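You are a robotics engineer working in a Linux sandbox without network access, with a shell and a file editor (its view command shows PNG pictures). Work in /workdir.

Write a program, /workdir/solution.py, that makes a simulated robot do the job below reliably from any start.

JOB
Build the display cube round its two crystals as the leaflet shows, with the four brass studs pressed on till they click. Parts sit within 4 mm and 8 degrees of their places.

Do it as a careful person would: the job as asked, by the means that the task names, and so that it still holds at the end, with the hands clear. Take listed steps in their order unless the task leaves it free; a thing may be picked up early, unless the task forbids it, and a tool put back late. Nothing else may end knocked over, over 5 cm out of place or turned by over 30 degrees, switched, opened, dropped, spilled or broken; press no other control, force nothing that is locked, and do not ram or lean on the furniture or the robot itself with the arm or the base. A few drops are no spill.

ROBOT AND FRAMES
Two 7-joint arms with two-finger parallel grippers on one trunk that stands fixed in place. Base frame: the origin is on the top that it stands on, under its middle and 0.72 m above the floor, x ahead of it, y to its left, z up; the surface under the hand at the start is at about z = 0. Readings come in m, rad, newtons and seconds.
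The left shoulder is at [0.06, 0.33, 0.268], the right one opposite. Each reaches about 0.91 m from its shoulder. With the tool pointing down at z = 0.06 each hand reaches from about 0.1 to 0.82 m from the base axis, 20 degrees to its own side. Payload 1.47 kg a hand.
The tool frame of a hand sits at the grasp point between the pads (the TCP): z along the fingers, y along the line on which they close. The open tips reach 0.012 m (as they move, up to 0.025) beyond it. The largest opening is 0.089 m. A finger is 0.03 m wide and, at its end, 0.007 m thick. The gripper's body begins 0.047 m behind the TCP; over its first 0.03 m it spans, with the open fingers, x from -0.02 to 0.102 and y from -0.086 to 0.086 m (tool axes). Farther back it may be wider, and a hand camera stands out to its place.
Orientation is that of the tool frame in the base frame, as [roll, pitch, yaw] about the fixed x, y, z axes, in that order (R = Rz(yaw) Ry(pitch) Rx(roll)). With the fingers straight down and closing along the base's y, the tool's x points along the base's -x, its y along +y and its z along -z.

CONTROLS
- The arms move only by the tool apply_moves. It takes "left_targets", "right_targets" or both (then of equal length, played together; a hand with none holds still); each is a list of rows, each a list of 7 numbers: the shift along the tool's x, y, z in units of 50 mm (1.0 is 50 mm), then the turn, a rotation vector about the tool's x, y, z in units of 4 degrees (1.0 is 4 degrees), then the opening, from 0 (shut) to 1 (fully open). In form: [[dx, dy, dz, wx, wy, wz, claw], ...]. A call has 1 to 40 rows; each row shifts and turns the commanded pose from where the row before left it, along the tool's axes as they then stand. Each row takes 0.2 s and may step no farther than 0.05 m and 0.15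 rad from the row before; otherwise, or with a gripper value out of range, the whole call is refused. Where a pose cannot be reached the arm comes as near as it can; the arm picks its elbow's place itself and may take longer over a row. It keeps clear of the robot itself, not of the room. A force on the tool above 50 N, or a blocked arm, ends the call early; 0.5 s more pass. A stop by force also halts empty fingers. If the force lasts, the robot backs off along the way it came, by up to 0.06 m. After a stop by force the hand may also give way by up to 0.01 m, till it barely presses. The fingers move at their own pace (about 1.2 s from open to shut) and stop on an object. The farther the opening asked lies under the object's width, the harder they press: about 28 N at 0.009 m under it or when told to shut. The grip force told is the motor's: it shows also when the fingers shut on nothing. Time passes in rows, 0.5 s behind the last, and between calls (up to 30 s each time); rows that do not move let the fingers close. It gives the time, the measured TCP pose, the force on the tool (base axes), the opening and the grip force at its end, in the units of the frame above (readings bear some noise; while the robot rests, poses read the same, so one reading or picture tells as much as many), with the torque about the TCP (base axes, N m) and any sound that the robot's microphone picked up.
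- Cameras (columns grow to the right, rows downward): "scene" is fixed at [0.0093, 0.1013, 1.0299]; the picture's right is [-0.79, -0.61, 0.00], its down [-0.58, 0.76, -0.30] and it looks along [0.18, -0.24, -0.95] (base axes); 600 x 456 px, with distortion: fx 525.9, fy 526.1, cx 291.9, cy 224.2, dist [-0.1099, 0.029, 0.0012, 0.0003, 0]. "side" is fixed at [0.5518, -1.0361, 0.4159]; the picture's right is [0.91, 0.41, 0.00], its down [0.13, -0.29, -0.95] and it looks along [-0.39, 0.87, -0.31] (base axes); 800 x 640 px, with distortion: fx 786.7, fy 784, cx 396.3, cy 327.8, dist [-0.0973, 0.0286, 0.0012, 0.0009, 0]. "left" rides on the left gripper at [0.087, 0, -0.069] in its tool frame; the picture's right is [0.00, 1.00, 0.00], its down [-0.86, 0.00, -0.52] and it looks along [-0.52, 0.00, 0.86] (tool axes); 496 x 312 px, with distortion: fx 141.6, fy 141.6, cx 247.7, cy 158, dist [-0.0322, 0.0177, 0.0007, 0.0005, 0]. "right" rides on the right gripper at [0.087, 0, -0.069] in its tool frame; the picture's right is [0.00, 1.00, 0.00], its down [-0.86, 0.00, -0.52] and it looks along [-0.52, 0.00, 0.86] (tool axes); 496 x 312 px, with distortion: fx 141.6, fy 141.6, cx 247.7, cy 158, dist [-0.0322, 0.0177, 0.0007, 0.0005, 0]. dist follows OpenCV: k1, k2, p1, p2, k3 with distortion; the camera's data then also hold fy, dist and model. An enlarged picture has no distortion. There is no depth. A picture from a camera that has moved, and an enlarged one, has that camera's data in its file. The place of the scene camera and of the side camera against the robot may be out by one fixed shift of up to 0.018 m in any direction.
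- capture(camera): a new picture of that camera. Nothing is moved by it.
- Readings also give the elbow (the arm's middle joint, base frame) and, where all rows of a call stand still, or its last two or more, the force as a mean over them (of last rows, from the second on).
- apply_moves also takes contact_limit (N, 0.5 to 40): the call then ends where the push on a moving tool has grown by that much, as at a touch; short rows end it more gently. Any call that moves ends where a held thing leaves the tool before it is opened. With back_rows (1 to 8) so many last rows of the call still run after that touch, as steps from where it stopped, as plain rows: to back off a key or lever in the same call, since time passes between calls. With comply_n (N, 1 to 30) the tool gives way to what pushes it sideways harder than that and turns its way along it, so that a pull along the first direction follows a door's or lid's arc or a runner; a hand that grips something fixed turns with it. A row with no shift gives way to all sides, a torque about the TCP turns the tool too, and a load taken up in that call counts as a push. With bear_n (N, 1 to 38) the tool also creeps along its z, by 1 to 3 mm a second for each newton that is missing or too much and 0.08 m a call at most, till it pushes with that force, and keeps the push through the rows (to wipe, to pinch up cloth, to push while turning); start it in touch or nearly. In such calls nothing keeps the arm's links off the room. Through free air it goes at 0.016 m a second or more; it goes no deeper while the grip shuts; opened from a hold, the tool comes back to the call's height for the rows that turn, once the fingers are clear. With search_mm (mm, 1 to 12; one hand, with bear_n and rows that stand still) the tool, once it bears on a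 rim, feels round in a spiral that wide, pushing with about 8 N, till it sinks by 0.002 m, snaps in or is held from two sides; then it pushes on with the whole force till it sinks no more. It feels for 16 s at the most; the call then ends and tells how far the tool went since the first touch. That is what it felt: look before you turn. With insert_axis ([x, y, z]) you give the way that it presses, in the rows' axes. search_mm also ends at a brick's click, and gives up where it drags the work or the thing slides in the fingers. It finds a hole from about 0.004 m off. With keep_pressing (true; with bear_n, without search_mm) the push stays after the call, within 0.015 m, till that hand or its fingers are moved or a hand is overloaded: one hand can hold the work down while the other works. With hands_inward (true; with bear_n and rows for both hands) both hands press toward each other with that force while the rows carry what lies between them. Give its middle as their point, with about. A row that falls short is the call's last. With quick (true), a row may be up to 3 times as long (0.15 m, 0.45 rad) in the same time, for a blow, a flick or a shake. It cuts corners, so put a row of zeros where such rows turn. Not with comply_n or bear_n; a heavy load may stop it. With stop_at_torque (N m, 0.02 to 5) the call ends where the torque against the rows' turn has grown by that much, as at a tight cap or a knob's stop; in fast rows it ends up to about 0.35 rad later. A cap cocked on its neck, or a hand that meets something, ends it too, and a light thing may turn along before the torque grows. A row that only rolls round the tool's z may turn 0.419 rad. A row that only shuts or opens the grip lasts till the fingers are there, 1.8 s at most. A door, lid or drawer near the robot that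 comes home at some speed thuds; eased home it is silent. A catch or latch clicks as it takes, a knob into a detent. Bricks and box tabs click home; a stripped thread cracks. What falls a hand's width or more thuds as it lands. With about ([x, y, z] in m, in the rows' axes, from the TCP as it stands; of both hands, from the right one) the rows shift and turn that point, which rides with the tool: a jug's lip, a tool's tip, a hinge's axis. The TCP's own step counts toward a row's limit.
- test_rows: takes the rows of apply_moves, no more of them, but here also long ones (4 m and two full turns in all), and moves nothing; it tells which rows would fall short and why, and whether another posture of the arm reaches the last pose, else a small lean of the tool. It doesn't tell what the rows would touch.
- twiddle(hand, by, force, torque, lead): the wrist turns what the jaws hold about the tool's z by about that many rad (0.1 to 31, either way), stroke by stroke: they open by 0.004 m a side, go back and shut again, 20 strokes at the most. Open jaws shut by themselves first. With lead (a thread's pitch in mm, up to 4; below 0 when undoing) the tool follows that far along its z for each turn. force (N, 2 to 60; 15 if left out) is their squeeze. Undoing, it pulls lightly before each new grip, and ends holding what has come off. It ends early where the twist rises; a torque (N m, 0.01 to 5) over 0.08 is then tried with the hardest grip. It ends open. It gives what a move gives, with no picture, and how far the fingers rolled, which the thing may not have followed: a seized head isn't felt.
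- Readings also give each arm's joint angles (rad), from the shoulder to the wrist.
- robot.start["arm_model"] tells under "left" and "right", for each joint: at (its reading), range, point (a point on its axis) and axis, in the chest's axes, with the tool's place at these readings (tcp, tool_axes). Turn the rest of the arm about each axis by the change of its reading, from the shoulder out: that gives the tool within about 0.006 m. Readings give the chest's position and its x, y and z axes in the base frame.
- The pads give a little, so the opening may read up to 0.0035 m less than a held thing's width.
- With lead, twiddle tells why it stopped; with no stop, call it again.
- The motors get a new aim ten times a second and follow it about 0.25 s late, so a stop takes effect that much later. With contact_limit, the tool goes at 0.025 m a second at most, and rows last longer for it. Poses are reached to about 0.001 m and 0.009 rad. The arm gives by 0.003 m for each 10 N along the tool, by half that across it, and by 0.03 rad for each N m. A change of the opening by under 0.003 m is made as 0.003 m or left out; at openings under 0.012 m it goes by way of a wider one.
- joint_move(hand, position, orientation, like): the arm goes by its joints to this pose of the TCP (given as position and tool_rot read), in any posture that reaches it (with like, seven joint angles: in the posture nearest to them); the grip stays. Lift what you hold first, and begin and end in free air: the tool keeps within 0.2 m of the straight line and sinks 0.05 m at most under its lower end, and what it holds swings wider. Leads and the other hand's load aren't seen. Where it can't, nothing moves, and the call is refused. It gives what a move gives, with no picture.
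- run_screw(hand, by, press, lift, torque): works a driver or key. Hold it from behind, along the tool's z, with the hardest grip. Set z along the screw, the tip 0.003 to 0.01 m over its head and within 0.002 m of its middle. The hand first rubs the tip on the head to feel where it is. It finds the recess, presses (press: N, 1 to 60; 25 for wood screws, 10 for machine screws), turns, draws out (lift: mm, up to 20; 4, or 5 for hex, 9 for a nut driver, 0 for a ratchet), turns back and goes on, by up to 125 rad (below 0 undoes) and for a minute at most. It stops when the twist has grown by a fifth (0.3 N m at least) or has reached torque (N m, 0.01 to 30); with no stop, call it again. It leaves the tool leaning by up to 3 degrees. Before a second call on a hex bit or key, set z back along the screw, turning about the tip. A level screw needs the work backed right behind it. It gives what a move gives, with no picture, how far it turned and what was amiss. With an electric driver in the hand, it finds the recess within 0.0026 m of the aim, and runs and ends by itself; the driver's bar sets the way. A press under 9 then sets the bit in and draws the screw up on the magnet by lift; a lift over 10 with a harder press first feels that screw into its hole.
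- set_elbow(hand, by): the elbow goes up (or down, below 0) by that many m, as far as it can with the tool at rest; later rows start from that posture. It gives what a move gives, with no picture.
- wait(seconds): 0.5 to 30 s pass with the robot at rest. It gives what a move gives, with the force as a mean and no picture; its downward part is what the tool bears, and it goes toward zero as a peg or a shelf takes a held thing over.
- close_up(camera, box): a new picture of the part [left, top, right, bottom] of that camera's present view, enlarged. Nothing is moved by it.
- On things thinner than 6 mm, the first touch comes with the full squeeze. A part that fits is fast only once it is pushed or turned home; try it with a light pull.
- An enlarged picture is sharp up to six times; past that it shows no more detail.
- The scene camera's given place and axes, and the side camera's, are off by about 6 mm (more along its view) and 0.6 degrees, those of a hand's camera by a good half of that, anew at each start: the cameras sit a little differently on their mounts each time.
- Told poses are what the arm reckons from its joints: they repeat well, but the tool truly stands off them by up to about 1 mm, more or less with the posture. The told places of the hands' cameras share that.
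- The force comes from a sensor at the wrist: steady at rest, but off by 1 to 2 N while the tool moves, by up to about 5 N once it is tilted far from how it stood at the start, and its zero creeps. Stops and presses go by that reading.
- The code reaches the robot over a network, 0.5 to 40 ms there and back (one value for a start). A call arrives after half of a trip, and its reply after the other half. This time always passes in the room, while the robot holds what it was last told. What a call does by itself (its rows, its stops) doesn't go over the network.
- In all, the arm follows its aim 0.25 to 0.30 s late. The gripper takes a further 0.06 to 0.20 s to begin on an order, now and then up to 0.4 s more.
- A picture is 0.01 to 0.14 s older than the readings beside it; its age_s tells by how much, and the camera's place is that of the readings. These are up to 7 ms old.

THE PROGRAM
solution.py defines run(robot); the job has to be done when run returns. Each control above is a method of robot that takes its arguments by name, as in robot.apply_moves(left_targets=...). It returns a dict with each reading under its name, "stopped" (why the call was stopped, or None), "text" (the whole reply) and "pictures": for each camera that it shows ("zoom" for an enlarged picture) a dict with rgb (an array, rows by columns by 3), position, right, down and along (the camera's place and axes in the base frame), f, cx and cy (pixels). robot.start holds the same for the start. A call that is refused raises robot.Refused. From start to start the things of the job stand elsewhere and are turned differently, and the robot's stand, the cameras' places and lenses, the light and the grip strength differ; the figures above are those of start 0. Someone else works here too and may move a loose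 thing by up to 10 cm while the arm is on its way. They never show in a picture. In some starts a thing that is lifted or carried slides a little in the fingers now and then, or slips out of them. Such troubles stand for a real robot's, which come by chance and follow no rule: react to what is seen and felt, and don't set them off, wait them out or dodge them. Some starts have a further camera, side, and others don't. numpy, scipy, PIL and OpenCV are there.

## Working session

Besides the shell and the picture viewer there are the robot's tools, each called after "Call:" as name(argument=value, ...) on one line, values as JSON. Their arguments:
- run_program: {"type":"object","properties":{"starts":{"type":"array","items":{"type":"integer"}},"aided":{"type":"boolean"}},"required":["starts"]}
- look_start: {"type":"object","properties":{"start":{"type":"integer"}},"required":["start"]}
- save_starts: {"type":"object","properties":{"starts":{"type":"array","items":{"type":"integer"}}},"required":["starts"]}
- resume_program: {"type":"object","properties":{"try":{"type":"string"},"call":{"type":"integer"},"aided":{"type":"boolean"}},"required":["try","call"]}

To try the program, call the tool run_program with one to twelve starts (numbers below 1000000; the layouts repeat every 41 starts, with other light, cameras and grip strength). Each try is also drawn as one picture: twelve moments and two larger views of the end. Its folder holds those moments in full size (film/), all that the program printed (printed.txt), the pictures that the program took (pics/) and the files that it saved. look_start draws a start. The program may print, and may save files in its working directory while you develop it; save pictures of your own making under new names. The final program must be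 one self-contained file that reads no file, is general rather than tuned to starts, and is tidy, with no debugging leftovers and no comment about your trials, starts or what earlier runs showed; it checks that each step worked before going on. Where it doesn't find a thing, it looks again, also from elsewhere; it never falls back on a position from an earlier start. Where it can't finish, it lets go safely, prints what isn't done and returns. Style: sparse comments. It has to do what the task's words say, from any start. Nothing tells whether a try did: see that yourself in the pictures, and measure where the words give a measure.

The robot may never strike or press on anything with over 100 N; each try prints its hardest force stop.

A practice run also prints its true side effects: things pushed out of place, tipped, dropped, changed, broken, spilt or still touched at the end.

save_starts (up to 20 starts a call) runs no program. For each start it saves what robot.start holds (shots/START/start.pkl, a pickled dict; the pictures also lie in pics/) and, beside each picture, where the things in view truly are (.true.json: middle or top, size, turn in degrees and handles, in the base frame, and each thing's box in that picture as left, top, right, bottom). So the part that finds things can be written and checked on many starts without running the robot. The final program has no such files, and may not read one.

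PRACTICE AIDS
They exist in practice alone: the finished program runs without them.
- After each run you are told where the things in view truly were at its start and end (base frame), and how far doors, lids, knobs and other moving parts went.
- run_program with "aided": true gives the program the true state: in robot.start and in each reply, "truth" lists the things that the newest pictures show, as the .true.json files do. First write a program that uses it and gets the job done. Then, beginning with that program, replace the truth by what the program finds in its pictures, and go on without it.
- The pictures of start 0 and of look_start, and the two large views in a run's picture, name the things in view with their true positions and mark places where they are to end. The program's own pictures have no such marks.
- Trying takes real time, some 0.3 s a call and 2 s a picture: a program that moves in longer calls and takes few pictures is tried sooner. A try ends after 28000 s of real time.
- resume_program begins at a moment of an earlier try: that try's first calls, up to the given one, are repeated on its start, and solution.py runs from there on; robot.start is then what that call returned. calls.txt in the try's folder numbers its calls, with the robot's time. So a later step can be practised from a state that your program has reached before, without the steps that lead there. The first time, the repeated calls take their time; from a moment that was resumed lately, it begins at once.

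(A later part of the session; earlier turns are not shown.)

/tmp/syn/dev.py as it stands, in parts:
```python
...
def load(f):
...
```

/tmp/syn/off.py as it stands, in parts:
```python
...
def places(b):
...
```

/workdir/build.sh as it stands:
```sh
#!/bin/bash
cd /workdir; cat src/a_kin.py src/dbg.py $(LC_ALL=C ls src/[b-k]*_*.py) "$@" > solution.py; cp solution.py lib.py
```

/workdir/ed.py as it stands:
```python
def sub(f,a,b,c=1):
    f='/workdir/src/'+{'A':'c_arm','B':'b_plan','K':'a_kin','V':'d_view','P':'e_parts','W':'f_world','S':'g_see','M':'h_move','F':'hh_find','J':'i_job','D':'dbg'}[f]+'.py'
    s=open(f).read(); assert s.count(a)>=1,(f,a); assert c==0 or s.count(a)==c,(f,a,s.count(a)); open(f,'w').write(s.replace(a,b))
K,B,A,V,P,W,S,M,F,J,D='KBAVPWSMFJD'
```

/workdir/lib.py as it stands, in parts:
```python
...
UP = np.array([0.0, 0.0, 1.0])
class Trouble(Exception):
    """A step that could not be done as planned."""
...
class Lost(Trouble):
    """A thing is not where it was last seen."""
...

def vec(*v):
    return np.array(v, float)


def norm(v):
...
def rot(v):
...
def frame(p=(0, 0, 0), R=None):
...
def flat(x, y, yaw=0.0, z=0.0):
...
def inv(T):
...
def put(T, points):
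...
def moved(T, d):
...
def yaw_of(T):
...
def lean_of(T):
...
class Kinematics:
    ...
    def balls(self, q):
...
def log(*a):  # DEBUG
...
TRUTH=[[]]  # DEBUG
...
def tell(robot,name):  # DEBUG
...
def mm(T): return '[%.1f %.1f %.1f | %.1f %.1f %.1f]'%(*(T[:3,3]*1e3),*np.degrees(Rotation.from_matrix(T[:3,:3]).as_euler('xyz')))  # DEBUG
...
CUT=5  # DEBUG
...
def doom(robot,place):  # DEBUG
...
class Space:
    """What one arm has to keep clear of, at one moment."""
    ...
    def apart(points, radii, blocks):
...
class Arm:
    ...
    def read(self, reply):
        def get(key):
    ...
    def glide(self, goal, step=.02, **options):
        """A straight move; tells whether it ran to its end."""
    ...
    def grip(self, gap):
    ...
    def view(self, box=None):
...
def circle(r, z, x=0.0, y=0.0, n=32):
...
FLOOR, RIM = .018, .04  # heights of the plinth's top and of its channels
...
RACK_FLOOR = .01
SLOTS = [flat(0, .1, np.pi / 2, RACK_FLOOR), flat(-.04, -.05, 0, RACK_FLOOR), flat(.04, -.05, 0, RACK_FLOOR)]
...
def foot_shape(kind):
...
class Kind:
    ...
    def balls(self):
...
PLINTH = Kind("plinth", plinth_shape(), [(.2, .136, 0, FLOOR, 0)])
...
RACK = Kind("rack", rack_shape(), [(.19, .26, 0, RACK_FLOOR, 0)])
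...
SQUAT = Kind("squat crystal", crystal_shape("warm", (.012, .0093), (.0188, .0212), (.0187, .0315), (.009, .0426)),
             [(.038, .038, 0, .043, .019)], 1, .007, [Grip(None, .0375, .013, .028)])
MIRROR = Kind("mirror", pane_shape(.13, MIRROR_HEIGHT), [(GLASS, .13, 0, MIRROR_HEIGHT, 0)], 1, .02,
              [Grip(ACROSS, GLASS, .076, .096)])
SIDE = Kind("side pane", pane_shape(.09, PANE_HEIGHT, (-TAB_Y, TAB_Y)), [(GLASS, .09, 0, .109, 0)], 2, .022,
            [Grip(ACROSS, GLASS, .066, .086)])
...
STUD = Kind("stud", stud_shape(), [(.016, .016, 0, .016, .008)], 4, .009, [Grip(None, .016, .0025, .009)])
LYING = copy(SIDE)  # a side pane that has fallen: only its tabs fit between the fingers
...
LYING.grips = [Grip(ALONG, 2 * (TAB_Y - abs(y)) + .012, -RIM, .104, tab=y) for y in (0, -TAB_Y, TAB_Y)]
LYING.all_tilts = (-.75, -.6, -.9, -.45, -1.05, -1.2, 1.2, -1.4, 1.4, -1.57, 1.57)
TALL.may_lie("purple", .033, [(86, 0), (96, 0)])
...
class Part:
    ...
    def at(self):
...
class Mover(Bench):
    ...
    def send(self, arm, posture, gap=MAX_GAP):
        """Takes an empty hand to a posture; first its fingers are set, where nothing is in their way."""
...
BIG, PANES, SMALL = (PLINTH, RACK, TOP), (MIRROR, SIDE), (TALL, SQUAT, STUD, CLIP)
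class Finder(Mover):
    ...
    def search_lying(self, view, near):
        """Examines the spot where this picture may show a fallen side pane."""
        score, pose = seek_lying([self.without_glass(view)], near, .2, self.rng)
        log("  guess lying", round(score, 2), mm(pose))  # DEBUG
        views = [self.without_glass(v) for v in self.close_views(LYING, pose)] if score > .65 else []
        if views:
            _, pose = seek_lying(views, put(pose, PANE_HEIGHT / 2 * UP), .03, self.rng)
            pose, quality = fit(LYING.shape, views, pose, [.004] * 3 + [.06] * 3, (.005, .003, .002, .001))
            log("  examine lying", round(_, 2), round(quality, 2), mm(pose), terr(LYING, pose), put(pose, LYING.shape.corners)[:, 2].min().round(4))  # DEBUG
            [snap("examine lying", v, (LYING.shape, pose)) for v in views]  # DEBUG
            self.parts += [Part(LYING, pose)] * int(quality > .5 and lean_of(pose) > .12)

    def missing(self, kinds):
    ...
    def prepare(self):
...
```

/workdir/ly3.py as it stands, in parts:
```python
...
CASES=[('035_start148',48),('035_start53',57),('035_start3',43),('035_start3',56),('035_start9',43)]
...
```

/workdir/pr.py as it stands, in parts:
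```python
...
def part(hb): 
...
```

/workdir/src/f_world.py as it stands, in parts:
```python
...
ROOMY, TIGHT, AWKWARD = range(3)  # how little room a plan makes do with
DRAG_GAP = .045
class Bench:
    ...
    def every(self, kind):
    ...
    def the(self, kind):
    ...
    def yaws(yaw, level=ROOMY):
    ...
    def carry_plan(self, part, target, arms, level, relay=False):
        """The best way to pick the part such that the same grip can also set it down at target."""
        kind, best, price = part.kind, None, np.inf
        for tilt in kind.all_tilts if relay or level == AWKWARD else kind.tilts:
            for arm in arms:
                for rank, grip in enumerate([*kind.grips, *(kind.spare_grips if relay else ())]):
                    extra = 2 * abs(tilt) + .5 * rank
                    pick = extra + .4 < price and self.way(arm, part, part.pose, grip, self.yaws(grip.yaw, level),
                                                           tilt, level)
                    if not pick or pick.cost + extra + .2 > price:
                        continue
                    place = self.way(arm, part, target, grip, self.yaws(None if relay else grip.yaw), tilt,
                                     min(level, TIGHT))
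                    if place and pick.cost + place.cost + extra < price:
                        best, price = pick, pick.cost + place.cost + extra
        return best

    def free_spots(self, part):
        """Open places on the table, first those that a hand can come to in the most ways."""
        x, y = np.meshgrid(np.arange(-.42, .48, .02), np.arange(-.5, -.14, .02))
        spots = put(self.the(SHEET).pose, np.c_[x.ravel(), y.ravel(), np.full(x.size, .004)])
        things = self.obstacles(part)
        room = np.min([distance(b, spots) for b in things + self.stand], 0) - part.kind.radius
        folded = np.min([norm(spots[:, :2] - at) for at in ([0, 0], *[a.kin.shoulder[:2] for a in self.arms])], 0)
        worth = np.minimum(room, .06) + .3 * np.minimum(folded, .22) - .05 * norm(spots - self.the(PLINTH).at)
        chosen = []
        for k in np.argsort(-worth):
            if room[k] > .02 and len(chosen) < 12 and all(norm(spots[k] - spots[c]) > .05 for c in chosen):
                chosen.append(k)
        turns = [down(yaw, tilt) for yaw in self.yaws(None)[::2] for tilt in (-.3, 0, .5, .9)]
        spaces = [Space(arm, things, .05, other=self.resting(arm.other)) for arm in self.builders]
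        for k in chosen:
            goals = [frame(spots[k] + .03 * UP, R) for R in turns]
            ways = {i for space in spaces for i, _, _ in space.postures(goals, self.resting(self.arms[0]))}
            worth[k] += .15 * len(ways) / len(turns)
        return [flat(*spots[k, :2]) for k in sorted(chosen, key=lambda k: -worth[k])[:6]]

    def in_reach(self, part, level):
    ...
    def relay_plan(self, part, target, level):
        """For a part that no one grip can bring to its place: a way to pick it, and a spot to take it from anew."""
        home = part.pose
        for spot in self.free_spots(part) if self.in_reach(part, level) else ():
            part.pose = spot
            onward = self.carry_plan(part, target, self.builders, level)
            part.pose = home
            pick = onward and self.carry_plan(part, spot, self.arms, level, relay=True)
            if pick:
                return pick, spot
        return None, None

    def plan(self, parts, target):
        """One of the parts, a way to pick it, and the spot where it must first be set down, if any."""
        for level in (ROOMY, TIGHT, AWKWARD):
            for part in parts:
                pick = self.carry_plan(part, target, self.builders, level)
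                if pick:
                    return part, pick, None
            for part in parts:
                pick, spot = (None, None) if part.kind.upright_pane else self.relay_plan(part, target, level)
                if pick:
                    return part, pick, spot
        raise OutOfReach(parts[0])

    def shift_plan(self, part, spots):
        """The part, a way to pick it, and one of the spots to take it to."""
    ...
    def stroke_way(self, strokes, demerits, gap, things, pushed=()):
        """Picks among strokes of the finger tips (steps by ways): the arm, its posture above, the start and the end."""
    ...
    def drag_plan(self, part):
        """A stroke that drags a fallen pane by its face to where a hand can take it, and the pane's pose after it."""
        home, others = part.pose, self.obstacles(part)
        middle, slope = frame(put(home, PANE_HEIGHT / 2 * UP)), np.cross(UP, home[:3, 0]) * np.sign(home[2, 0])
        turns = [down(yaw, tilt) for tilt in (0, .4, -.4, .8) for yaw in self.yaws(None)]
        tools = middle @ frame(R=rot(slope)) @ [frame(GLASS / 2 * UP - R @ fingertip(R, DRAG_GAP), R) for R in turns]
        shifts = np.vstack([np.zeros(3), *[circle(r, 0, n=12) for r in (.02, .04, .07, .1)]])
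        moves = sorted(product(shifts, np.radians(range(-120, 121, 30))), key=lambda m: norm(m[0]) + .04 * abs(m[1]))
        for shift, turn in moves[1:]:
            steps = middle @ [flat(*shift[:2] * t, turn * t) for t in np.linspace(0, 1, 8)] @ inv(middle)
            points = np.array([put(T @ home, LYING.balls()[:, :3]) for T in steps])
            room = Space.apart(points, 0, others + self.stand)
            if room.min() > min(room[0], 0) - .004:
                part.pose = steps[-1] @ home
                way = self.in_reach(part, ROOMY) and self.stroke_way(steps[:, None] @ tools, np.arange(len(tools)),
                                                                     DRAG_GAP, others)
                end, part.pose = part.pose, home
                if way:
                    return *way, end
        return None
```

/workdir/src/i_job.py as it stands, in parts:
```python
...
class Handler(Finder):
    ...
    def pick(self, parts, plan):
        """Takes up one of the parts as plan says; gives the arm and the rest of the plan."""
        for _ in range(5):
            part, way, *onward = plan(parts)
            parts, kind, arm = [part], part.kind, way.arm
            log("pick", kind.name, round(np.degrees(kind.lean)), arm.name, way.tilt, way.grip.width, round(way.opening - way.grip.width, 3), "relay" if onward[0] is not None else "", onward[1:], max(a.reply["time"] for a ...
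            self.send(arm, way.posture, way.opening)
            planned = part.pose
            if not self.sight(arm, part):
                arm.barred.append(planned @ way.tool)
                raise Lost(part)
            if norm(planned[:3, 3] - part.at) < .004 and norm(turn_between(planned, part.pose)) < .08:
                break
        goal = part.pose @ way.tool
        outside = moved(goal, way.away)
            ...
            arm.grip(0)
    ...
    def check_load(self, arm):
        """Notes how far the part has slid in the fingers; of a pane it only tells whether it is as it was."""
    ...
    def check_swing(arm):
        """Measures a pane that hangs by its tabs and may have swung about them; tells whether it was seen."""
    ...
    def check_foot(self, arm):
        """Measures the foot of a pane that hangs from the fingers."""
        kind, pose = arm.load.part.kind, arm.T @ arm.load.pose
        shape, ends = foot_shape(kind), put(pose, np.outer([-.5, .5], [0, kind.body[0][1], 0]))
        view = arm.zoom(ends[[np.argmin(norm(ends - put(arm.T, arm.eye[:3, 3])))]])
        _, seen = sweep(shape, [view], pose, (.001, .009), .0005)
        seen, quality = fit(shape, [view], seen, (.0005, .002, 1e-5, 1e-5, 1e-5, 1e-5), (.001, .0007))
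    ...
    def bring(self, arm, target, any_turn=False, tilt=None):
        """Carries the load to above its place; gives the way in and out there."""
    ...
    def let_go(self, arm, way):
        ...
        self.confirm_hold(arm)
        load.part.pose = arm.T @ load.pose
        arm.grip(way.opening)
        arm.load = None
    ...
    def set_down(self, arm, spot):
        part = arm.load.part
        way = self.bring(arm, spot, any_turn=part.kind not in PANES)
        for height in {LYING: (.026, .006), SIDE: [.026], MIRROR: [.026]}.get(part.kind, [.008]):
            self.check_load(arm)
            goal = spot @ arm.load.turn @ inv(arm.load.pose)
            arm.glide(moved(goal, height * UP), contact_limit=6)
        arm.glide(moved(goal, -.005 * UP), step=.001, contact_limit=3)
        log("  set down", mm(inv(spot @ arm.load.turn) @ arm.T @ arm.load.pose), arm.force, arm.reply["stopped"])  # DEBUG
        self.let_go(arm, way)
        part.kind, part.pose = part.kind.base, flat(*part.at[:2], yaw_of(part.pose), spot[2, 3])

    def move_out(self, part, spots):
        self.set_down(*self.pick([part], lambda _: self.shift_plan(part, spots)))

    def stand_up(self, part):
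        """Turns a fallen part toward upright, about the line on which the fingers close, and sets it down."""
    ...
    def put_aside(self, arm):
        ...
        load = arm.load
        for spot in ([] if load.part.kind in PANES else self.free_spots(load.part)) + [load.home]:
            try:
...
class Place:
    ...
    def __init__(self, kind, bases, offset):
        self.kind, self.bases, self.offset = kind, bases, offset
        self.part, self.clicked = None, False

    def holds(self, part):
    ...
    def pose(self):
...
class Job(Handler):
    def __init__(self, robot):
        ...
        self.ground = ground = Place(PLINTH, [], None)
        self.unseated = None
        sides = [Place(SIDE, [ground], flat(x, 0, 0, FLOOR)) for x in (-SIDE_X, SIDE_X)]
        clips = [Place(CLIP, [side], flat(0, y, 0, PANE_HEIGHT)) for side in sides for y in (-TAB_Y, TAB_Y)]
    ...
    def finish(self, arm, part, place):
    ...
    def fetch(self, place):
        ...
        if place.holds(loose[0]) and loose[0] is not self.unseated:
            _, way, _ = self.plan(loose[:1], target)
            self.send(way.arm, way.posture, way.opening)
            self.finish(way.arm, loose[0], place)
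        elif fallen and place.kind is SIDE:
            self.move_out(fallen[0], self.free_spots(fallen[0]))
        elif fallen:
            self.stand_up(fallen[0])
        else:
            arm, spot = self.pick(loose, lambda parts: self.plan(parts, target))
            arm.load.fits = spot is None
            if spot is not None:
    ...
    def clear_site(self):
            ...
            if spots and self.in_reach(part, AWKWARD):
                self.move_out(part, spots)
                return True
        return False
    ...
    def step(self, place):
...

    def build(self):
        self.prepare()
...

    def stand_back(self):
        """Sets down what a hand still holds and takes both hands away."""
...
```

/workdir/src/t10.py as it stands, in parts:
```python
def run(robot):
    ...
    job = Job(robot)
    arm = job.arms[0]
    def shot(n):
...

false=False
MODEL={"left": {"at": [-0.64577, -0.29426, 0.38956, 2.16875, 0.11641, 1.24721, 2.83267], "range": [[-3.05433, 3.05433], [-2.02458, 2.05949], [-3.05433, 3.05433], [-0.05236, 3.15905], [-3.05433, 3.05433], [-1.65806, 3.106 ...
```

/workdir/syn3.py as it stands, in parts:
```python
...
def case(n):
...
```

```bash
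cd /workdir && awk '$2>464 && $2<500' runs/039_start3/calls.txt | tr '\n' ';'; echo; awk '$2>470 && $2<510' runs/039_start53/calls.txt | tr '\n' ';'; python3 mos.py 4 400 runs/039_start3/s05[1-4]*.jpg runs/039_start3/s06[78]*.jpg runs/039_start53/s06[23]*.jpg
```

```text
350 464.6 s joint_move;351 464.6 s close_up;352 469.4 s joint_move;353 470.8 s joint_move;354 473.0 s joint_move;355 475.0 s joint_move;356 476.3 s joint_move;357 478.7 s apply_moves;358 481.1 s joint_move;359 482.6 s joint_move;360 484.8 s joint_move;361 486.2 s joint_move;362 488.2 s joint_move;363 489.5 s joint_move;364 489.5 s close_up;365 491.0 s apply_moves;366 497.3 s apply_moves;367 499.4 s apply_moves;368 499.4 s close_up;
328 470.1 s joint_move;329 470.1 s close_up;330 474.4 s apply_moves;331 476.6 s joint_move;332 478.7 s joint_move;333 478.7 s close_up;334 479.5 s apply_moves;335 485.8 s apply_moves;336 487.4 s apply_moves;337 487.4 s close_up;338 490.6 s apply_moves;339 493.2 s joint_move;340 493.8 s joint_move;341 493.8 s capture;342 493.8 s capture;343 493.9 s capture;344 496.9 s joint_move;345 498.5 s joint_move;346 500.1 s joint_move;347 501.0 s joint_move;348 501.1 s capture;349 501.1 s close_up;350 501.2 s close_up;351 501.3 s close_up;352 501.3 s close_up;353 505.9 s joint_move;354 505.9 s capture;355 506.0 s close_up;356 506.1 s close_up;357 506.1 s close_up;358 506.2 s close_up;359 506.2 s close_up;360 509.5 s joint_move;361 509.6 s capture;362 509.6 s close_up;363 509.7 s close_up;364 509.8 s close_up;365 509.8 s close_up;366 509.9 s close_up;
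```

View /tmp/m.png

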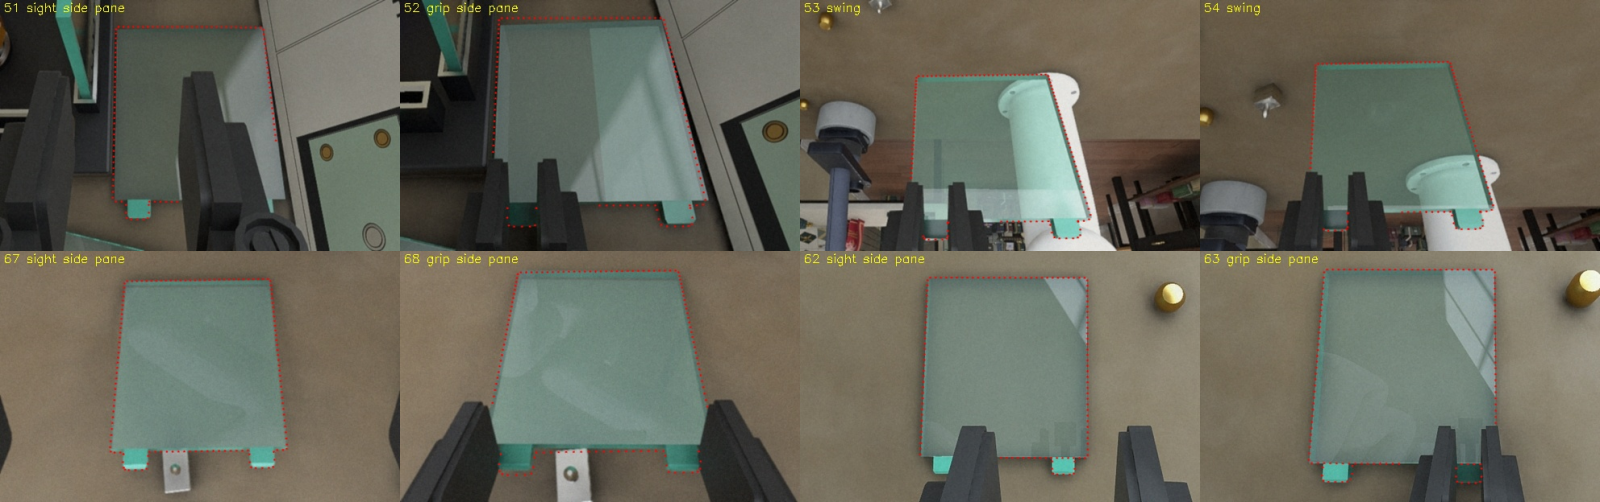

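```bash
cd /workdir && python3 - <<'EOF'
s=open('src/t10.py').read()
a=s.index("    arm = job.arms[0]"); b=s.index("false=False")
s=s[:a]+'''    arm = job.arms[1]
    def shot(n):
        v = arm.view([100., 40., 400., 300.]); cv2.imwrite('r%02d.jpg' % n, v.rgb[..., ::-1])
        log(n, mm(arm.T), arm.force, arm.torque, arm.gap, arm.reply['stopped'], [(t['centre'], t['tilt']) for t in TRUTH[0] if t['name'] == 'side pane' and 'old' not in t and t['centre'][1]<0])
    arm.claw=0.0
    shot(0)
    for k in range(3):
        arm.glide(moved(arm.aim, .048 * UP), step=.012); shot(1 + k)
    robot.wait(seconds=4); shot(4)
    for k in range(5):
        arm.glide(arm.aim @ frame(R=rot([0,-.3,0]))); shot(5 + k)

'''+s[b:]
open('src/t11.py','w').write(s)
EOF
cat lib.py src/t11.py > solution.py
```

```text
(no output)
```

Call:
resume_program(try="039_start53", call=337, aided=true)

```text
start 53: the program ran to its end; ended at 503 s after 21 calls; force stops 0; side effects: none; picture: runs/044_start53/film.png
truly, at the start (base frame, m): cube plinth middle [0.285, 0.01, 0.02], turned 91.0 degrees; tall crystal middle [0.212, -0.357, 0.035], turned 63.0 degrees; squat crystal middle [0.16, -0.051, 0.022], turned 53.0 degrees; mirror pane middle [0.356, 0.331, 0.066], turned -90.0 degrees; side pane middle [0.205, 0.37, 0.065], turned -90.0 degrees; side pane middle [0.206, 0.29, 0.065], turned -90.0 degrees; chrome clip middle [0.386, 0.016, 0.015], turned 158.0 degrees; chrome clip middle [0.102, -0.244, 0.015], turned 82.0 degrees; chrome clip middle [0.066, -0.107, 0.015], turned 173.0 degrees; chrome clip middle [0.118, 0.096, 0.015], turned -51.0 degrees; top pane middle [0.288, -0.212, 0.014], turned -169.0 degrees; brass stud middle [0.13, 0.042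, 0.008], turned 93.0 degrees; brass stud middle [0.194, 0.179, 0.008], turned -90.0 degrees; brass stud middle [0.173, 0.105, 0.008], turned -127.0 degrees; brass stud middle [0.403, -0.025, 0.008], turned -1.0 degrees; display cube leaflet middle [0.529, -0.011, 0.133], turned -88.0 degrees
truly, at the end (base frame, m): cube plinth middle [0.285, 0.01, 0.02], turned 91.0 degrees; tall crystal middle [0.298, 0.009, 0.033], turned -86.0 degrees; squat crystal middle [0.293, 0.042, 0.04], turned 118.0 degrees; mirror pane middle [0.23, 0.009, 0.074], turned -89.0 degrees; side pane middle [0.205, 0.37, 0.065], turned -90.0 degrees; side pane middle [0.26, -0.395, 0.003], turned 25.0 degrees; chrome clip middle [0.382, -0.33, 0.015], turned 120.0 degrees; chrome clip middle [0.102, -0.244, 0.015], turned 82.0 degrees; chrome clip middle [0.066, -0.107, 0.015], turned 173.0 degrees; chrome clip middle [0.118, 0.096, 0.015], turned -51.0 degrees; top pane middle [0.288, -0.212, 0.014], turned -169.0 degrees; brass stud middle [0.13, 0.042, 0.008], turned 93.0 degrees; brass stud middle [0.194, 0.179, 0.008], turned -90.0 degrees; brass stud middle [0.173, 0.105, 0.008], turned -127.0 degrees; brass stud middle [0.357, -0.408, 0.008], turned 154.0 degrees; long branch middle [0.272, -0.699, 0.037], turned 90.0 degrees
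```

Call:
resume_program(try="039_start3", call=368, aided=true)

```text
start 3: the program ran to its end; ended at 515 s after 21 calls; force stops 0; side effects: cb side is still touched; picture: runs/045_start3/film.png
truly, at the start (base frame, m): cube plinth middle [0.341, 0.237, 0.02], turned -92.0 degrees; tall crystal middle [0.454, 0.252, 0.035], turned -127.0 degrees; squat crystal middle [0.46, 0.403, 0.022], turned -169.0 degrees; mirror pane middle [0.355, 0.514, 0.066], turned -76.0 degrees; side pane middle [0.2, 0.517, 0.065], turned -76.0 degrees; side pane middle [0.219, 0.439, 0.065], turned -76.0 degrees; chrome clip middle [0.22, 0.236, 0.015], turned -114.0 degrees; chrome clip middle [0.387, -0.211, 0.015], turned -85.0 degrees; chrome clip middle [0.242, 0.024, 0.015], turned 18.0 degrees; chrome clip middle [0.245, -0.108, 0.015], turned 27.0 degrees; top pane middle [0.375, 0.012, 0.014], turned 76.0 degrees; brass stud middle [0.195, 0.317, 0.008], turned -159.0 degrees; brass stud middle [0.217, -0.041, 0.008], turned 168.0 degrees; brass stud middle [0.236, 0.072, 0.008], turned -24.0 degrees; brass stud middle [0.05, 0.059, 0.008], turned 111.0 degrees; pane holder middle [0.258, 0.49, 0.014], turned -76.0 degrees
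truly, at the end (base frame, m): cube plinth middle [0.341, 0.237, 0.02], turned -92.0 degrees; tall crystal middle [0.333, 0.269, 0.053], turned 140.0 degrees; squat crystal middle [0.331, 0.206, 0.04], turned 64.0 degrees; mirror pane middle [0.398, 0.235, 0.074], turned -92.0 degrees; side pane middle [0.343, 0.315, 0.073], turned -92.0 degrees; side pane middle [0.413, -0.201, 0.127], turned -2.0 degrees; chrome clip middle [0.22, 0.236, 0.015], turned -114.0 degrees; chrome clip middle [0.388, -0.211, 0.015], turned -85.0 degrees; chrome clip middle [0.242, 0.024, 0.015], turned 18.0 degrees; chrome clip middle [0.245, -0.108, 0.015], turned 27.0 degrees; top pane middle [0.375, 0.012, 0.014], turned 76.0 degrees; brass stud middle [0.195, 0.317, 0.008], turned -159.0 degrees; brass stud middle [0.217, -0.041, 0.008], turned 168.0 degrees; brass stud middle [0.236, 0.072, 0.008], turned -24.0 degrees; brass stud middle [0.05, 0.059, 0.008], turned 111.0 degrees; medium branch middle [0.412, -0.558, 0.037], turned 90.0 degrees
```

```bash
cd /workdir && cat runs/044_start53/log.txt runs/045_start3/log.txt
```

```text
0 [258.2 -463.6 30.4 | 179.7 -38.4 60.9] [-1.1  0.6  0. ] [-0.08 -0.14 -0.14] 0.012 None [([0.257, -0.401, 0.003], 90)]
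1 [257.9 -463.6 78.9 | 180.0 -38.6 60.7] [-1.   0.4 -1.1] [-0.04 -0.12 -0.12] 0.012 None [([0.257, -0.401, 0.051], 90)]
2 [257.9 -463.7 126.9 | 180.0 -38.6 60.7] [-1.1  0.7  0.3] [-0.1  -0.1  -0.14] 0.0 stopped in row 5 (right hand): the held thing left the tool; the commanded pose is now the measured one [([0.26, -0.395, 0.003], 90)]
3 [257.7 -463.6 175.4 | 180.0 -38.6 60.7] [-1.2  0.1 -0.3] [ 0.01 -0.14 -0.12] 0.0 None [([0.26, -0.395, 0.003], 90)]
4 [257.7 -463.6 175.4 | 180.0 -38.6 60.7] [-1.2  0.1 -0.3] [ 0.01 -0.14 -0.12] 0.0 None [([0.26, -0.395, 0.003], 90)]
5 [257.4 -463.9 175.4 | -180.0 -21.3 60.7] [-0.3  0.3 -0.3] [-0.03 -0.03 -0.03] 0.0 None [([0.26, -0.395, 0.003], 90)]
6 [257.5 -464.1 174.7 | 179.9 -4.4 60.7] [-0.1  0.6 -0.6] [-0.08  0.   -0.01] 0.0 None [([0.26, -0.395, 0.003], 90)]
7 [257.8 -463.6 175.1 | -180.0 12.8 60.7] [ 0.1  0.1 -0.7] [-0.04  0.04 -0.01] 0.0 None [([0.26, -0.395, 0.003], 90)]
8 [258.3 -464.0 175.4 | 179.8 30.2 60.5] [ 0.2  0.1 -0.7] [-0.06  0.08 -0.01] 0.0 None [([0.26, -0.395, 0.003], 90)]
9 [258.4 -463.8 174.7 | -180.0 47.5 60.7] [ 0.9  0.6 -0.9] [-0.15  0.16 -0.05] 0.0 None [([0.26, -0.395, 0.003], 90)]
0 [388.3 -201.4 40.1 | 178.5 -55.9 -179.5] [0.7 1.9 0. ] [-0.18  0.07  0.18] 0.076 None [([0.333, -0.2, 0.011], 81)]
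1 [388.1 -201.2 88.7 | 178.5 -55.8 -179.4] [ 0.7  1.8 -0.7] [-0.17  0.04  0.18] 0.076 None [([0.333, -0.2, 0.06], 80)]
2 [388.1 -201.9 137.0 | 178.5 -55.8 -179.4] [ 0.7  1.7 -0.8] [-0.16  0.05  0.17] 0.076 None [([0.333, -0.2, 0.108], 80)]
3 [387.6 -202.0 185.2 | 178.5 -55.7 -179.4] [ 0.7  1.9 -0.6] [-0.18  0.02  0.19] 0.076 None [([0.332, -0.201, 0.156], 80)]
4 [387.6 -202.0 185.2 | 178.5 -55.7 -179.4] [ 0.7  1.9 -0.6] [-0.18  0.02  0.19] 0.076 None [([0.332, -0.201, 0.156], 80)]
5 [387.6 -202.2 184.5 | 178.5 -38.6 -179.8] [ 0.5  0.9 -0.7] [-0.13  0.04  0.06] 0.076 None [([0.343, -0.2, 0.14], 63)]
6 [388.1 -202.1 185.4 | 179.1 -21.3 179.8] [ 0.4  0.7 -0.9] [-0.11  0.05  0.02] 0.076 None [([0.359, -0.201, 0.13], 46)]
7 [388.1 -202.0 185.2 | 179.1 -4.3 179.4] [ 0.1  0.1 -0.7] [-0.01  0.01 -0.01] 0.076 None [([0.377, -0.201, 0.124], 29)]
8 [388.2 -202.3 185.2 | 179.0 13.1 179.3] [-0.1 -0.7 -0.6] [ 0.12 -0.02  0.01] 0.076 None [([0.395, -0.201, 0.123], 11)]
9 [387.8 -202.2 184.7 | 178.8 30.0 178.8] [-0.1 -1.4 -0.5] [ 0.2  -0.01  0.09] 0.076 None [([0.413, -0.201, 0.127], 6)]
```

```bash
cd /workdir && cp -r src src_bak5 && grep -n "def seek_lying" -A42 src/g_see.py
```

```text
164:def seek_lying(views, near, reach, rng):
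165-    """A random search, in all six freedoms, for a side pane: a patch that is greener than what lies round it."""
166-    middle, steps = PANE_HEIGHT / 2, np.linspace(-1, 1, 7)
167-    rim = vec(*[(0, y * .045, t * .04, 0, y, 0) for y in (-1, 1) for t in steps],
168-              *[(0, t * (.02 if z > 0 else .036), z * middle, 0, 0, z) for z in (-1, 1) for t in steps])
169-    tabs = np.outer([-1, 1] * 2, [0, TAB_Y, 0]) + [0, 0, middle + .0045]
170-    corners = LYING.shape.corners - middle * UP
171-    count = 20000
172-    R = rot(rng.normal(0, [.4, .4, 0], (count, 3))) @ rot(np.outer(rng.uniform(0, 2 * np.pi, count), UP)) @ rot([0, 1.57, 0])
173-    p = near + rng.uniform(-reach, reach, (count, 3))
174-    p[:, 2] = rng.uniform(0, .015, count) - (R[:, 2] @ corners.T).min(1)
175-    greens = [cv2.GaussianBlur(view.layer("green"), (0, 0), 1) for view in views]
176-    for width in np.geomspace(.02, .003, 20):
177-        pairs = [np.vstack([rim[:, :3] + s * width * rim[:, 3:], tabs * [1, .5 - s / 2, 1]]) for s in (-1, 1)]
178-        points, scores = np.einsum("nij,skj->snki", R, vec(*pairs)) + p[:, None], 0
179-        for view, green in zip(views, greens):
180-            uv = view.pixels(points)
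181-            u, v = np.moveaxis(np.clip(uv.round(), 0, view.size - 1).astype(int), -1, 0)
182-            step = np.clip((green[v[0], u[0]] - green[v[1], u[1]]) / 8, -1, np.r_[np.ones(len(rim)), [3] * len(tabs)])
183-            scores += (step * view.inside(uv).all(0)).mean(1) / len(views)
184-        lowest = p[:, 2] + (R[:, 2] @ corners.T).min(1)
185-        best = np.argsort(-scores + 20 * np.maximum(np.abs(lowest - .015) - .017, 0))[:100]
186-        found, score = frame(p[best[0]], R[best[0]]) @ frame(-middle * UP), scores[best[0]]
187-        quarters = np.outer(rng.choice(4, 2000, p=[.7, .1, .1, .1]), [np.pi / 2, 0, 0])
188-        R = np.repeat(R[best], 20, 0) @ rot(quarters) @ rot(rng.normal(0, 9 * width, (2000, 3)))
189-        p = np.repeat(p[best], 20, 0) + rng.normal(0, .35 * width, (2000, 3))
190-    return score, found
191-
192-
193-def slide_between(shape, pose, before, after):
194-    """How far a held part has sunk between two pictures from the hand, and how alike they then are."""
195-    fingers = silhouette(before, [solid for solid, _ in gripper_screens(before)[1:]], before.tool, .0008)
196-    v, u = 2 * np.array(np.nonzero((silhouette(before, shape.solids, pose, .0008) & ~fingers)[::2, ::2]))
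197-    if len(v) < 50:
198-        return 0.0, 0.0
199-    eye, rays = before.T[:3, 3], before.rays(np.c_[u, v])
200-    depth = np.min([solid.depths(put(inv(pose), eye), rays @ pose[:3, :3]) for solid in shape.solids], 0)
201-    hit = depth < 1
202-    u, v, points = u[hit], v[hit], eye + rays[hit] * depth[hit, None]
203-    old, new = (np.sqrt(norm(view.slopes("any", 1.5)[1])) for view in (before, after))
204-    slides, alike = np.arange(-.004, .0201, .00025), []
205-    for slide in slides:
206-        x, y = before.pixels(points - slide * UP).round().clip(0, before.size - 1).astype(int).T
```

```bash
cd /workdir && cat > /tmp/e2.py <<'EOF'
from ed import *
sub(S, """    R = rot(rng.normal(0, [.4, .4, 0], (count, 3))) @ rot(np.outer(rng.uniform(0, 2 * np.pi, count), UP)) @ rot([0, 1.57, 0])
""", """    R = (rot(rng.normal(0, [.4, .4, 0], (count, 3))) @ rot(np.outer(rng.uniform(0, 2 * np.pi, count), UP))
         @ rot(np.outer(rng.random(count) < .8, [0, np.pi / 2, 0])))
""")
sub(F, """            self.parts += [Part(LYING, pose)] * int(quality > .5 and lean_of(pose) > .12)
""", """            standing = flat(*pose[:2, 3], yaw_of(pose), min((0, RACK_FLOOR, FLOOR), key=lambda z: abs(z - pose[2, 3])))
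            if quality > .5:
                self.parts.append(Part(LYING, pose) if lean_of(pose) > .12 else Part(SIDE, standing))
""")
sub(K, """def vec(*v):""", """class Dropped(Lost):
    \"\"\"A part has slipped out of the fingers.\"\"\"


def vec(*v):""")
sub(M, """  # DEBUG
            raise Lost(part)

    def travel""", """  # DEBUG
            raise Dropped(part)

    def travel""")
sub(P, "LYING.all_tilts = (", "LYING.tilts = LYING.all_tilts = (")
sub(W, """                    place = self.way(arm, part, target, grip, self.yaws(None if relay else grip.yaw), tilt,
                                     min(level, TIGHT))
""", """                    yaws = self.yaws(None if relay and not kind.upright_pane else grip.yaw)
                    place = self.way(arm, part, target, grip, yaws, tilt, min(level, TIGHT))
""")
sub(W, """        \"\"\"Open places on the table, first those that a hand can come to in the most ways.\"\"\"
""", """        \"\"\"Open places on the table, first those that a hand can come to in the most ways; for a pane, the rack's.\"\"\"
        if part.kind.upright_pane:
            taken = [p.at for p in self.parts if p.kind in PANES and p is not part]
            slots = [self.the(RACK).pose @ slot for slot in SLOTS] * (part.kind is LYING)
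            return [slot for slot in slots if all(norm(slot[:3, 3] - at) > .03 for at in taken)]
""")
sub(W, """        for spot in self.free_spots(part) if self.in_reach(part, level) else ():
            part.pose = spot
            onward = self.carry_plan(part, target, self.builders, level)
""", """        for spot in self.free_spots(part) if self.in_reach(part, level) else ():
            part.pose = spot
            onward = part.kind is LYING or self.carry_plan(part, target, self.builders, level)
""")
sub(W, "(None, None) if part.kind.upright_pane else self.relay_plan(part, target, level)", "self.relay_plan(part, target, level)")
a=open('src/f_world.py').read(); i=a.index("        shifts = np.vstack([np.zeros(3), *[circle")
a=a[:i]+'''        for shift in np.vstack([circle(r, 0, n=12) for r in (.025, .045, .07, .1, .14)]):
            steps = np.array([frame(shift * t) for t in np.linspace(0, 1, 8)])
            room = Space.apart(np.array([put(T @ home, LYING.balls()[:, :3]) for T in steps]), 0, others + self.stand)
            if room.min() > min(room[0], 0) - .004:
                part.pose = steps[-1] @ home
                way = self.in_reach(part, ROOMY) and self.stroke_way(steps[:, None] @ tools, np.arange(len(tools)),
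                                                                     DRAG_GAP, others)
                end, part.pose = part.pose, home
                if way:
                    return *way, end
        return None
'''
open('src/f_world.py','w').write(a)
sub(J, """        kind, pose = arm.load.part.kind, arm.T @ arm.load.pose
        shape, ends = foot_shape(kind)""", """        kind, pose = arm.load.part.kind, arm.T @ arm.load.pose
        if kind is LYING:
            return self.check_swing(arm)
        shape, ends = foot_shape(kind)""")
sub(J, """        load.part.pose = arm.T @ load.pose
        arm.grip(way.opening)""", """        load.part.kind, load.part.pose = load.part.kind.base, arm.T @ load.pose
        arm.grip(way.opening)""")
sub(J, """        part = arm.load.part
        way = self.bring(arm, spot, any_turn=part.kind not in PANES)
        for height in {LYING: (.026, .006), SIDE: [.026], MIRROR: [.026]}.get(part.kind, [.008]):
            self.check_load(arm)
            goal = spot @ arm.load.turn @ inv(arm.load.pose)
            arm.glide(moved(goal, height * UP), contact_limit=6)
        arm.glide(moved(goal, -.005 * UP), step=.001, contact_limit=3)
        log("  set down", mm(inv(spot @ arm.load.turn) @ arm.T @ arm.load.pose), arm.force, arm.reply["stopped"])  # DEBUG
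        self.let_go(arm, way)
        part.kind, part.pose = part.kind.base, flat(*part.at[:2], yaw_of(part.pose), spot[2, 3])

    def move_out(self, part, spots):
        self.set_down(*self.pick([part], lambda _: self.shift_plan(part, spots)))
""", """        part, pane = arm.load.part, arm.load.part.kind.upright_pane
        way = self.bring(arm, spot, any_turn=not pane)
        for across in .0015 * vec(0, 0, -1, 1, -2, 2, 0) if pane else [0]:
            self.check_load(arm)
            goal = spot @ flat(across, 0) @ arm.load.turn @ inv(arm.load.pose)
            arm.glide(moved(goal, (.026 if pane else .008) * UP), contact_limit=6)
            arm.glide(moved(goal, -.005 * UP), step=.001, contact_limit=3)
            log("  set down", mm(inv(spot @ arm.load.turn) @ arm.T @ arm.load.pose), arm.force, arm.reply["stopped"])  # DEBUG
            if arm.T[2, 3] < goal[2, 3] + .0045:
                break
        self.let_go(arm, way)
        part.pose = flat(*part.at[:2], yaw_of(part.pose), spot[2, 3])
""")
sub(J, """        for spot in ([] if load.part.kind in PANES else self.free_spots(load.part)) + [load.home]:""", """        for spot in self.free_spots(load.part) + [load.home]:""")
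sub(J, """                self.move_out(part, spots)
""", """                self.set_down(*self.pick([part], lambda _: self.shift_plan(part, spots)))
""")
sub(J, """            _, way, _ = self.plan(loose[:1], target)
            self.send(way.arm, way.posture, way.opening)
            self.finish(way.arm, loose[0], place)
        elif fallen and place.kind is SIDE:
            self.move_out(fallen[0], self.free_spots(fallen[0]))
        elif fallen:
            self.stand_up(fallen[0])
        else:
            arm, spot = self.pick(loose, lambda parts: self.plan(parts, target))
""", """            arm = None
            if place.kind in (*PANES, STUD):
                _, way, _ = self.plan(loose[:1], target)
                self.send(arm := way.arm, way.posture, way.opening)
            self.finish(arm, loose[0], place)
        elif fallen and place.kind in SMALL:
            self.stand_up(fallen[0])
        else:
            arm, spot = self.pick(fallen or loose, lambda parts: self.plan(parts, target))
""")
sub(J, """        self.unseated = None
""", """        self.unseated, self.shaken = None, False
""")
sub(J, """        self.part, self.clicked = None, False
""", """        self.part, self.clicked, self.steps = None, False, 0
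""")
a=open('src/i_job.py').read(); i=a.index("    def build(self):"); j=a.index("    def stand_back(self):")
a=a[:i]+'''    def doubt_crystals(self):
        """After a fall onto the plinth, the crystals count as lost till they are seen in their rings again."""
        self.shaken = False
        for place in self.places[:2]:
            if place.part:
                self.lost.append(place.part)
                place.part.placed, place.part = False, None

    def build(self):
        self.prepare()
        self.ground.part = plinth = self.the(PLINTH)
        self.places = self.places[:CUT]  # DEBUG
        while place := next((p for p in self.places if p.part is None), None):
            doom(self.robot, place) if not place.steps else 0  # DEBUG
            place.steps += 1
            if place.steps > 30:
                raise Trouble(f"the {place.kind.name} doesn't get to its place")
            try:
                self.step(place)
            except Lost as trouble:
                log("LOST", trouble)  # DEBUG
                tell(self.robot, trouble.part.kind.name)  # DEBUG
                self.lost += [trouble.part] * (trouble.part not in self.lost)
                if isinstance(trouble, Dropped) and place.kind in (SQUAT, *PANES):
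                    self.shaken |= norm(trouble.part.at - plinth.at) < .2
            except Stuck:
                log("TROUBLE", __import__("sys").exc_info()[1])  # DEBUG
                self.unseated = min(self.every(place.kind), key=lambda p: norm(p.at - place.pose()[:3, 3]))
                for arm in self.arms:
                    if arm.load:
                        arm.load.fits = False
            except (NoWay, self.robot.Refused):
                log("TROUBLE", __import__("sys").exc_info()[1])  # DEBUG
                continue
            if place.part and self.shaken:
                self.doubt_crystals()

'''+a[j:]
open('src/i_job.py','w').write(a)
EOF
python3 /tmp/e2.py && ./build.sh && python3 -c "import lib" && grep -n "PANES, SMALL\|^BIG" src/*.py
cat > ly12.py <<'EOF'
from ly7 import *
from multiprocessing import Pool
CASES+=[('039_start3',50),('039_start53',55),('039_start53',62),('039_start148',48),('039_start3',70)]
def go(c):
    run,n=c
    b,p,T=case(run,n,run=='035_start3' and n==56); t0=time.time(); b.builders=b.arms; o=''
    for k in range(2):
      try:
        _,w,spot=b.plan([p],T); o+='%s tilt %.2f tab %.3f %s'%(w.arm.name,w.tilt,w.grip.tab,'direct' if spot is None else 'rack'); break
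      except OutOfReach:
        d=b.drag_plan(p); o+='drag %s '%((d[-1]-p.pose)[:2,3]*1e3).round() if d else 'NONE'
        if not d: break
        p.pose=d[-1]
    return run,n,o,round(time.time()-t0)
with Pool(2) as P:
    for r in P.imap(go,CASES): print(*r,flush=True)
EOF
OMP_NUM_THREADS=1 timeout 560 python3 ly12.py
```

```text
src/hh_find.py:5:BIG, PANES, SMALL = (PLINTH, RACK, TOP), (MIRROR, SIDE), (TALL, SQUAT, STUD, CLIP)
035_start148 48 drag [25.  0.] drag [22. 13.]  16
035_start53 57 NONE 4
035_start3 43 left tilt -0.75 tab 0.000 direct 4
035_start3 56 left tilt -0.60 tab -0.032 direct 0
035_start9 43 right tilt 1.20 tab -0.032 rack 5
038_start148 48 drag [ 0. 25.] left tilt -0.45 tab -0.032 direct 5
038_start53 51 NONE 8
038_start3 44 NONE 21
038_start3 48 left tilt -0.75 tab -0.032 direct 1
038_start3 52 right tilt -0.90 tab -0.032 direct 1
038_start9 49 right tilt -1.20 tab 0.032 rack 8
039_start3 50 left tilt -0.60 tab 0.032 direct 0
039_start53 55 left tilt -0.60 tab -0.032 direct 0
039_start53 62 right tilt -0.90 tab -0.032 direct 1
039_start148 48 NONE 12
039_start3 70 drag [61. 35.] drag [25.  0.]  18
```

```bash
cd /workdir && cat syn4.py; cat syn3.py | head -40; cat o_syn.txt | grep -i -E "fail|out|no hand" | head
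```

```text
from syn3 import *
def tipp(R): return vec(*(-vec(.0135,.006)*np.sign(R[2,:2])*(np.abs(R[2,:2])>.1)),tip_of(0))
def plan(self,part,rolls,backs,asides,nh,steep):
    others, radius = self.obstacles(part, part.at[2] + .002), part.kind.radius
    trails = part.at + circle(1, 0, n=nh)[:, None] * np.linspace(0, .07, 8)[:, None]
    low, high = (np.min([distance(b, trails + z * UP) for b in others + self.stand], 0) for z in (.008, .08))
    worth = np.minimum(low, .04) + np.minimum(high, .12)
    worth[np.minimum.accumulate(low, 1) < min(low[0, 0], radius) - .001] = 0
    gains = worth[:, 2:] - worth[0, 0] - .1 * norm(trails[:, 2:] - part.at)
    turns = [down(yaw, tilt)@rot([r,0,0]) for r in rolls for tilt in steep for yaw in self.yaws(None, TIGHT)]
    tools = np.array([frame(.003 * UP - R @ tipp(R), R) for R in turns])
    for aside,back, k in product(asides,backs, np.argsort(-gains.max(1))[:np.sum(gains.max(1) > 0)]):
        end = trails[k, 2 + gains[k].argmax()]
        heading = unit(end - part.at)
        points = np.linspace(part.at - (radius + back) * heading, end - .018 * heading, 6)
        strokes = np.array([frame(p + aside * np.cross(UP, heading)) @ tools for p in points])
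        askew = np.abs(np.sin(2 * np.arcsin((tools[:, :3, 1] @ heading).clip(-1, 1))))
        way = self.stroke_way(strokes, askew + lean_of(-tools.T), 0, others, part.blocks())
        if way: return way[0].name,aside,back,round(np.degrees(np.arctan2(heading[1],heading[0]))),mm(way[2]),end[:2].round(3)
for n in FAILS:
    b,p,T=case(n); print(n,p.kind.name,p.at.round(3))
    for name,a in dict(back=([0],(.018,.011),(0,.005,-.005),32,STEEP),roll=([0,.35,-.35,.65,-.65],(.018,.011),(0,.005,-.005),16,(0,.35,-.35,.65,-.65,.95)),wide=([0,.35,-.35,.65,-.65],(.018,.011),(.009,-.009),16,(0,.35,-.35,.65,-.65,.95))).items():
        t0=time.time(); print('   ',name,plan(b,p,*a),'%.0fs'%(time.time()-t0),flush=True)
from syn import *
FAILS={25:(.134,-.279),35:(-.01,-.366),55:(.145,.347),84:(.145,.313),139:(.125,-.376),167:(.118,-.275),170:(.129,-.291)}
def case(n):
    b=synth(n)
    for a in b.arms: a.q=b.resting(a)
    p=min((p for p in b.parts if p.kind in SMALL),key=lambda p:norm(p.at[:2]-FAILS[n]))
    for k,T in places(b):
        ps=sorted([q for q in b.every(k) if not q.placed and q is not p],key=lambda p:norm(p.at-T[:3,3]))
        if not ps: break
        ps[0].pose,ps[0].placed=T,True
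    return b,p,T
if __name__=='__main__':
  for n in FAILS:
    b,p,T=case(n); print(n,p.kind.name,p.at.round(3),'yaw %.0f'%np.degrees(yaw_of(p.pose)),'reach',b.in_reach(p,AWKWARD),'rack',b.the(RACK).at.round(2))
    def sw(strokes,dem,gap,things,pushed=()):
        o=[]
        for arm in b.arms:
            before,during=(Space(arm,bl,gap,margin=.0015,other=b.resting(arm.other)) for bl in ([*things,*pushed],things))
            room=np.min([before.hand_room(strokes[0]),*map(during.hand_room,strokes)],0)
            free=np.flatnonzero(room>0)
            o.append('%s best %.1f free %d post %d'%(arm.name[0],room.max()*1e3,len(free),len(before.postures(strokes[0,free],arm.q))))
        d=(strokes[-1,0]-strokes[0,0])[:2,3]
        print('   head %4.0f len %.3f'%(np.degrees(np.arctan2(d[1],d[0])),norm(d)),*o)
    b.stroke_way=sw; b.shove_plan(p)
25 [8, 8] tL s*L-0.5 mL sR sL0.5 cL-0.2 c*L-0.35 c*R-0.65 cl:FAIL[ 0.134 -0.279] tL sL sL sL-0.2 s*L-0.5 31s
35 [8, 8] tL sL mL sR sR cL c*pR-0.65 c*R0.8 c*R-0.65 tL sL s*R0.8 s*R-0.65 st:FAIL[-0.01  -0.366] 29s
55 [7, 3] tL-0.2 sL-0.2 mL sL-0.25 sL-0.25 cL-0.2 cL c*pL cl:FAIL[0.145 0.347] tL-0.2 sL-0.2 sL s*R s*R-0.35 24s
84 [7, 4] ta:FAIL[0.145 0.313] s*L-0.2 mL sL0.5 sL-0.25 c!L0.8 cL-0.2 cR-0.2 cR tL-0.2 sL-0.2 s*R-0.5 sR0.2 sR-0.2 53s
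139 [8, 8] tL sL mL sR-0.25 s!R-0.35 cR c*L-0.35 c*!pL cl:FAIL[ 0.125 -0.376] tR sL sL s*L0.8 s*L-0.35 28s
167 [8, 8] tR s*L-0.35 mL sL-0.25 s!L-0.65 cL-0.2 cL c*L-0.65 cl:FAIL[ 0.118 -0.275] tL sR0.2 sL-0.2 sL s*L-0.35 25s
170 [8, 8] tL sL mL sR sR cL-0.2 cL c*pR c*R-0.65 tL sL-0.2 sR-0.2 s*R-0.5 st:FAIL[ 0.129 -0.291] 24s
```

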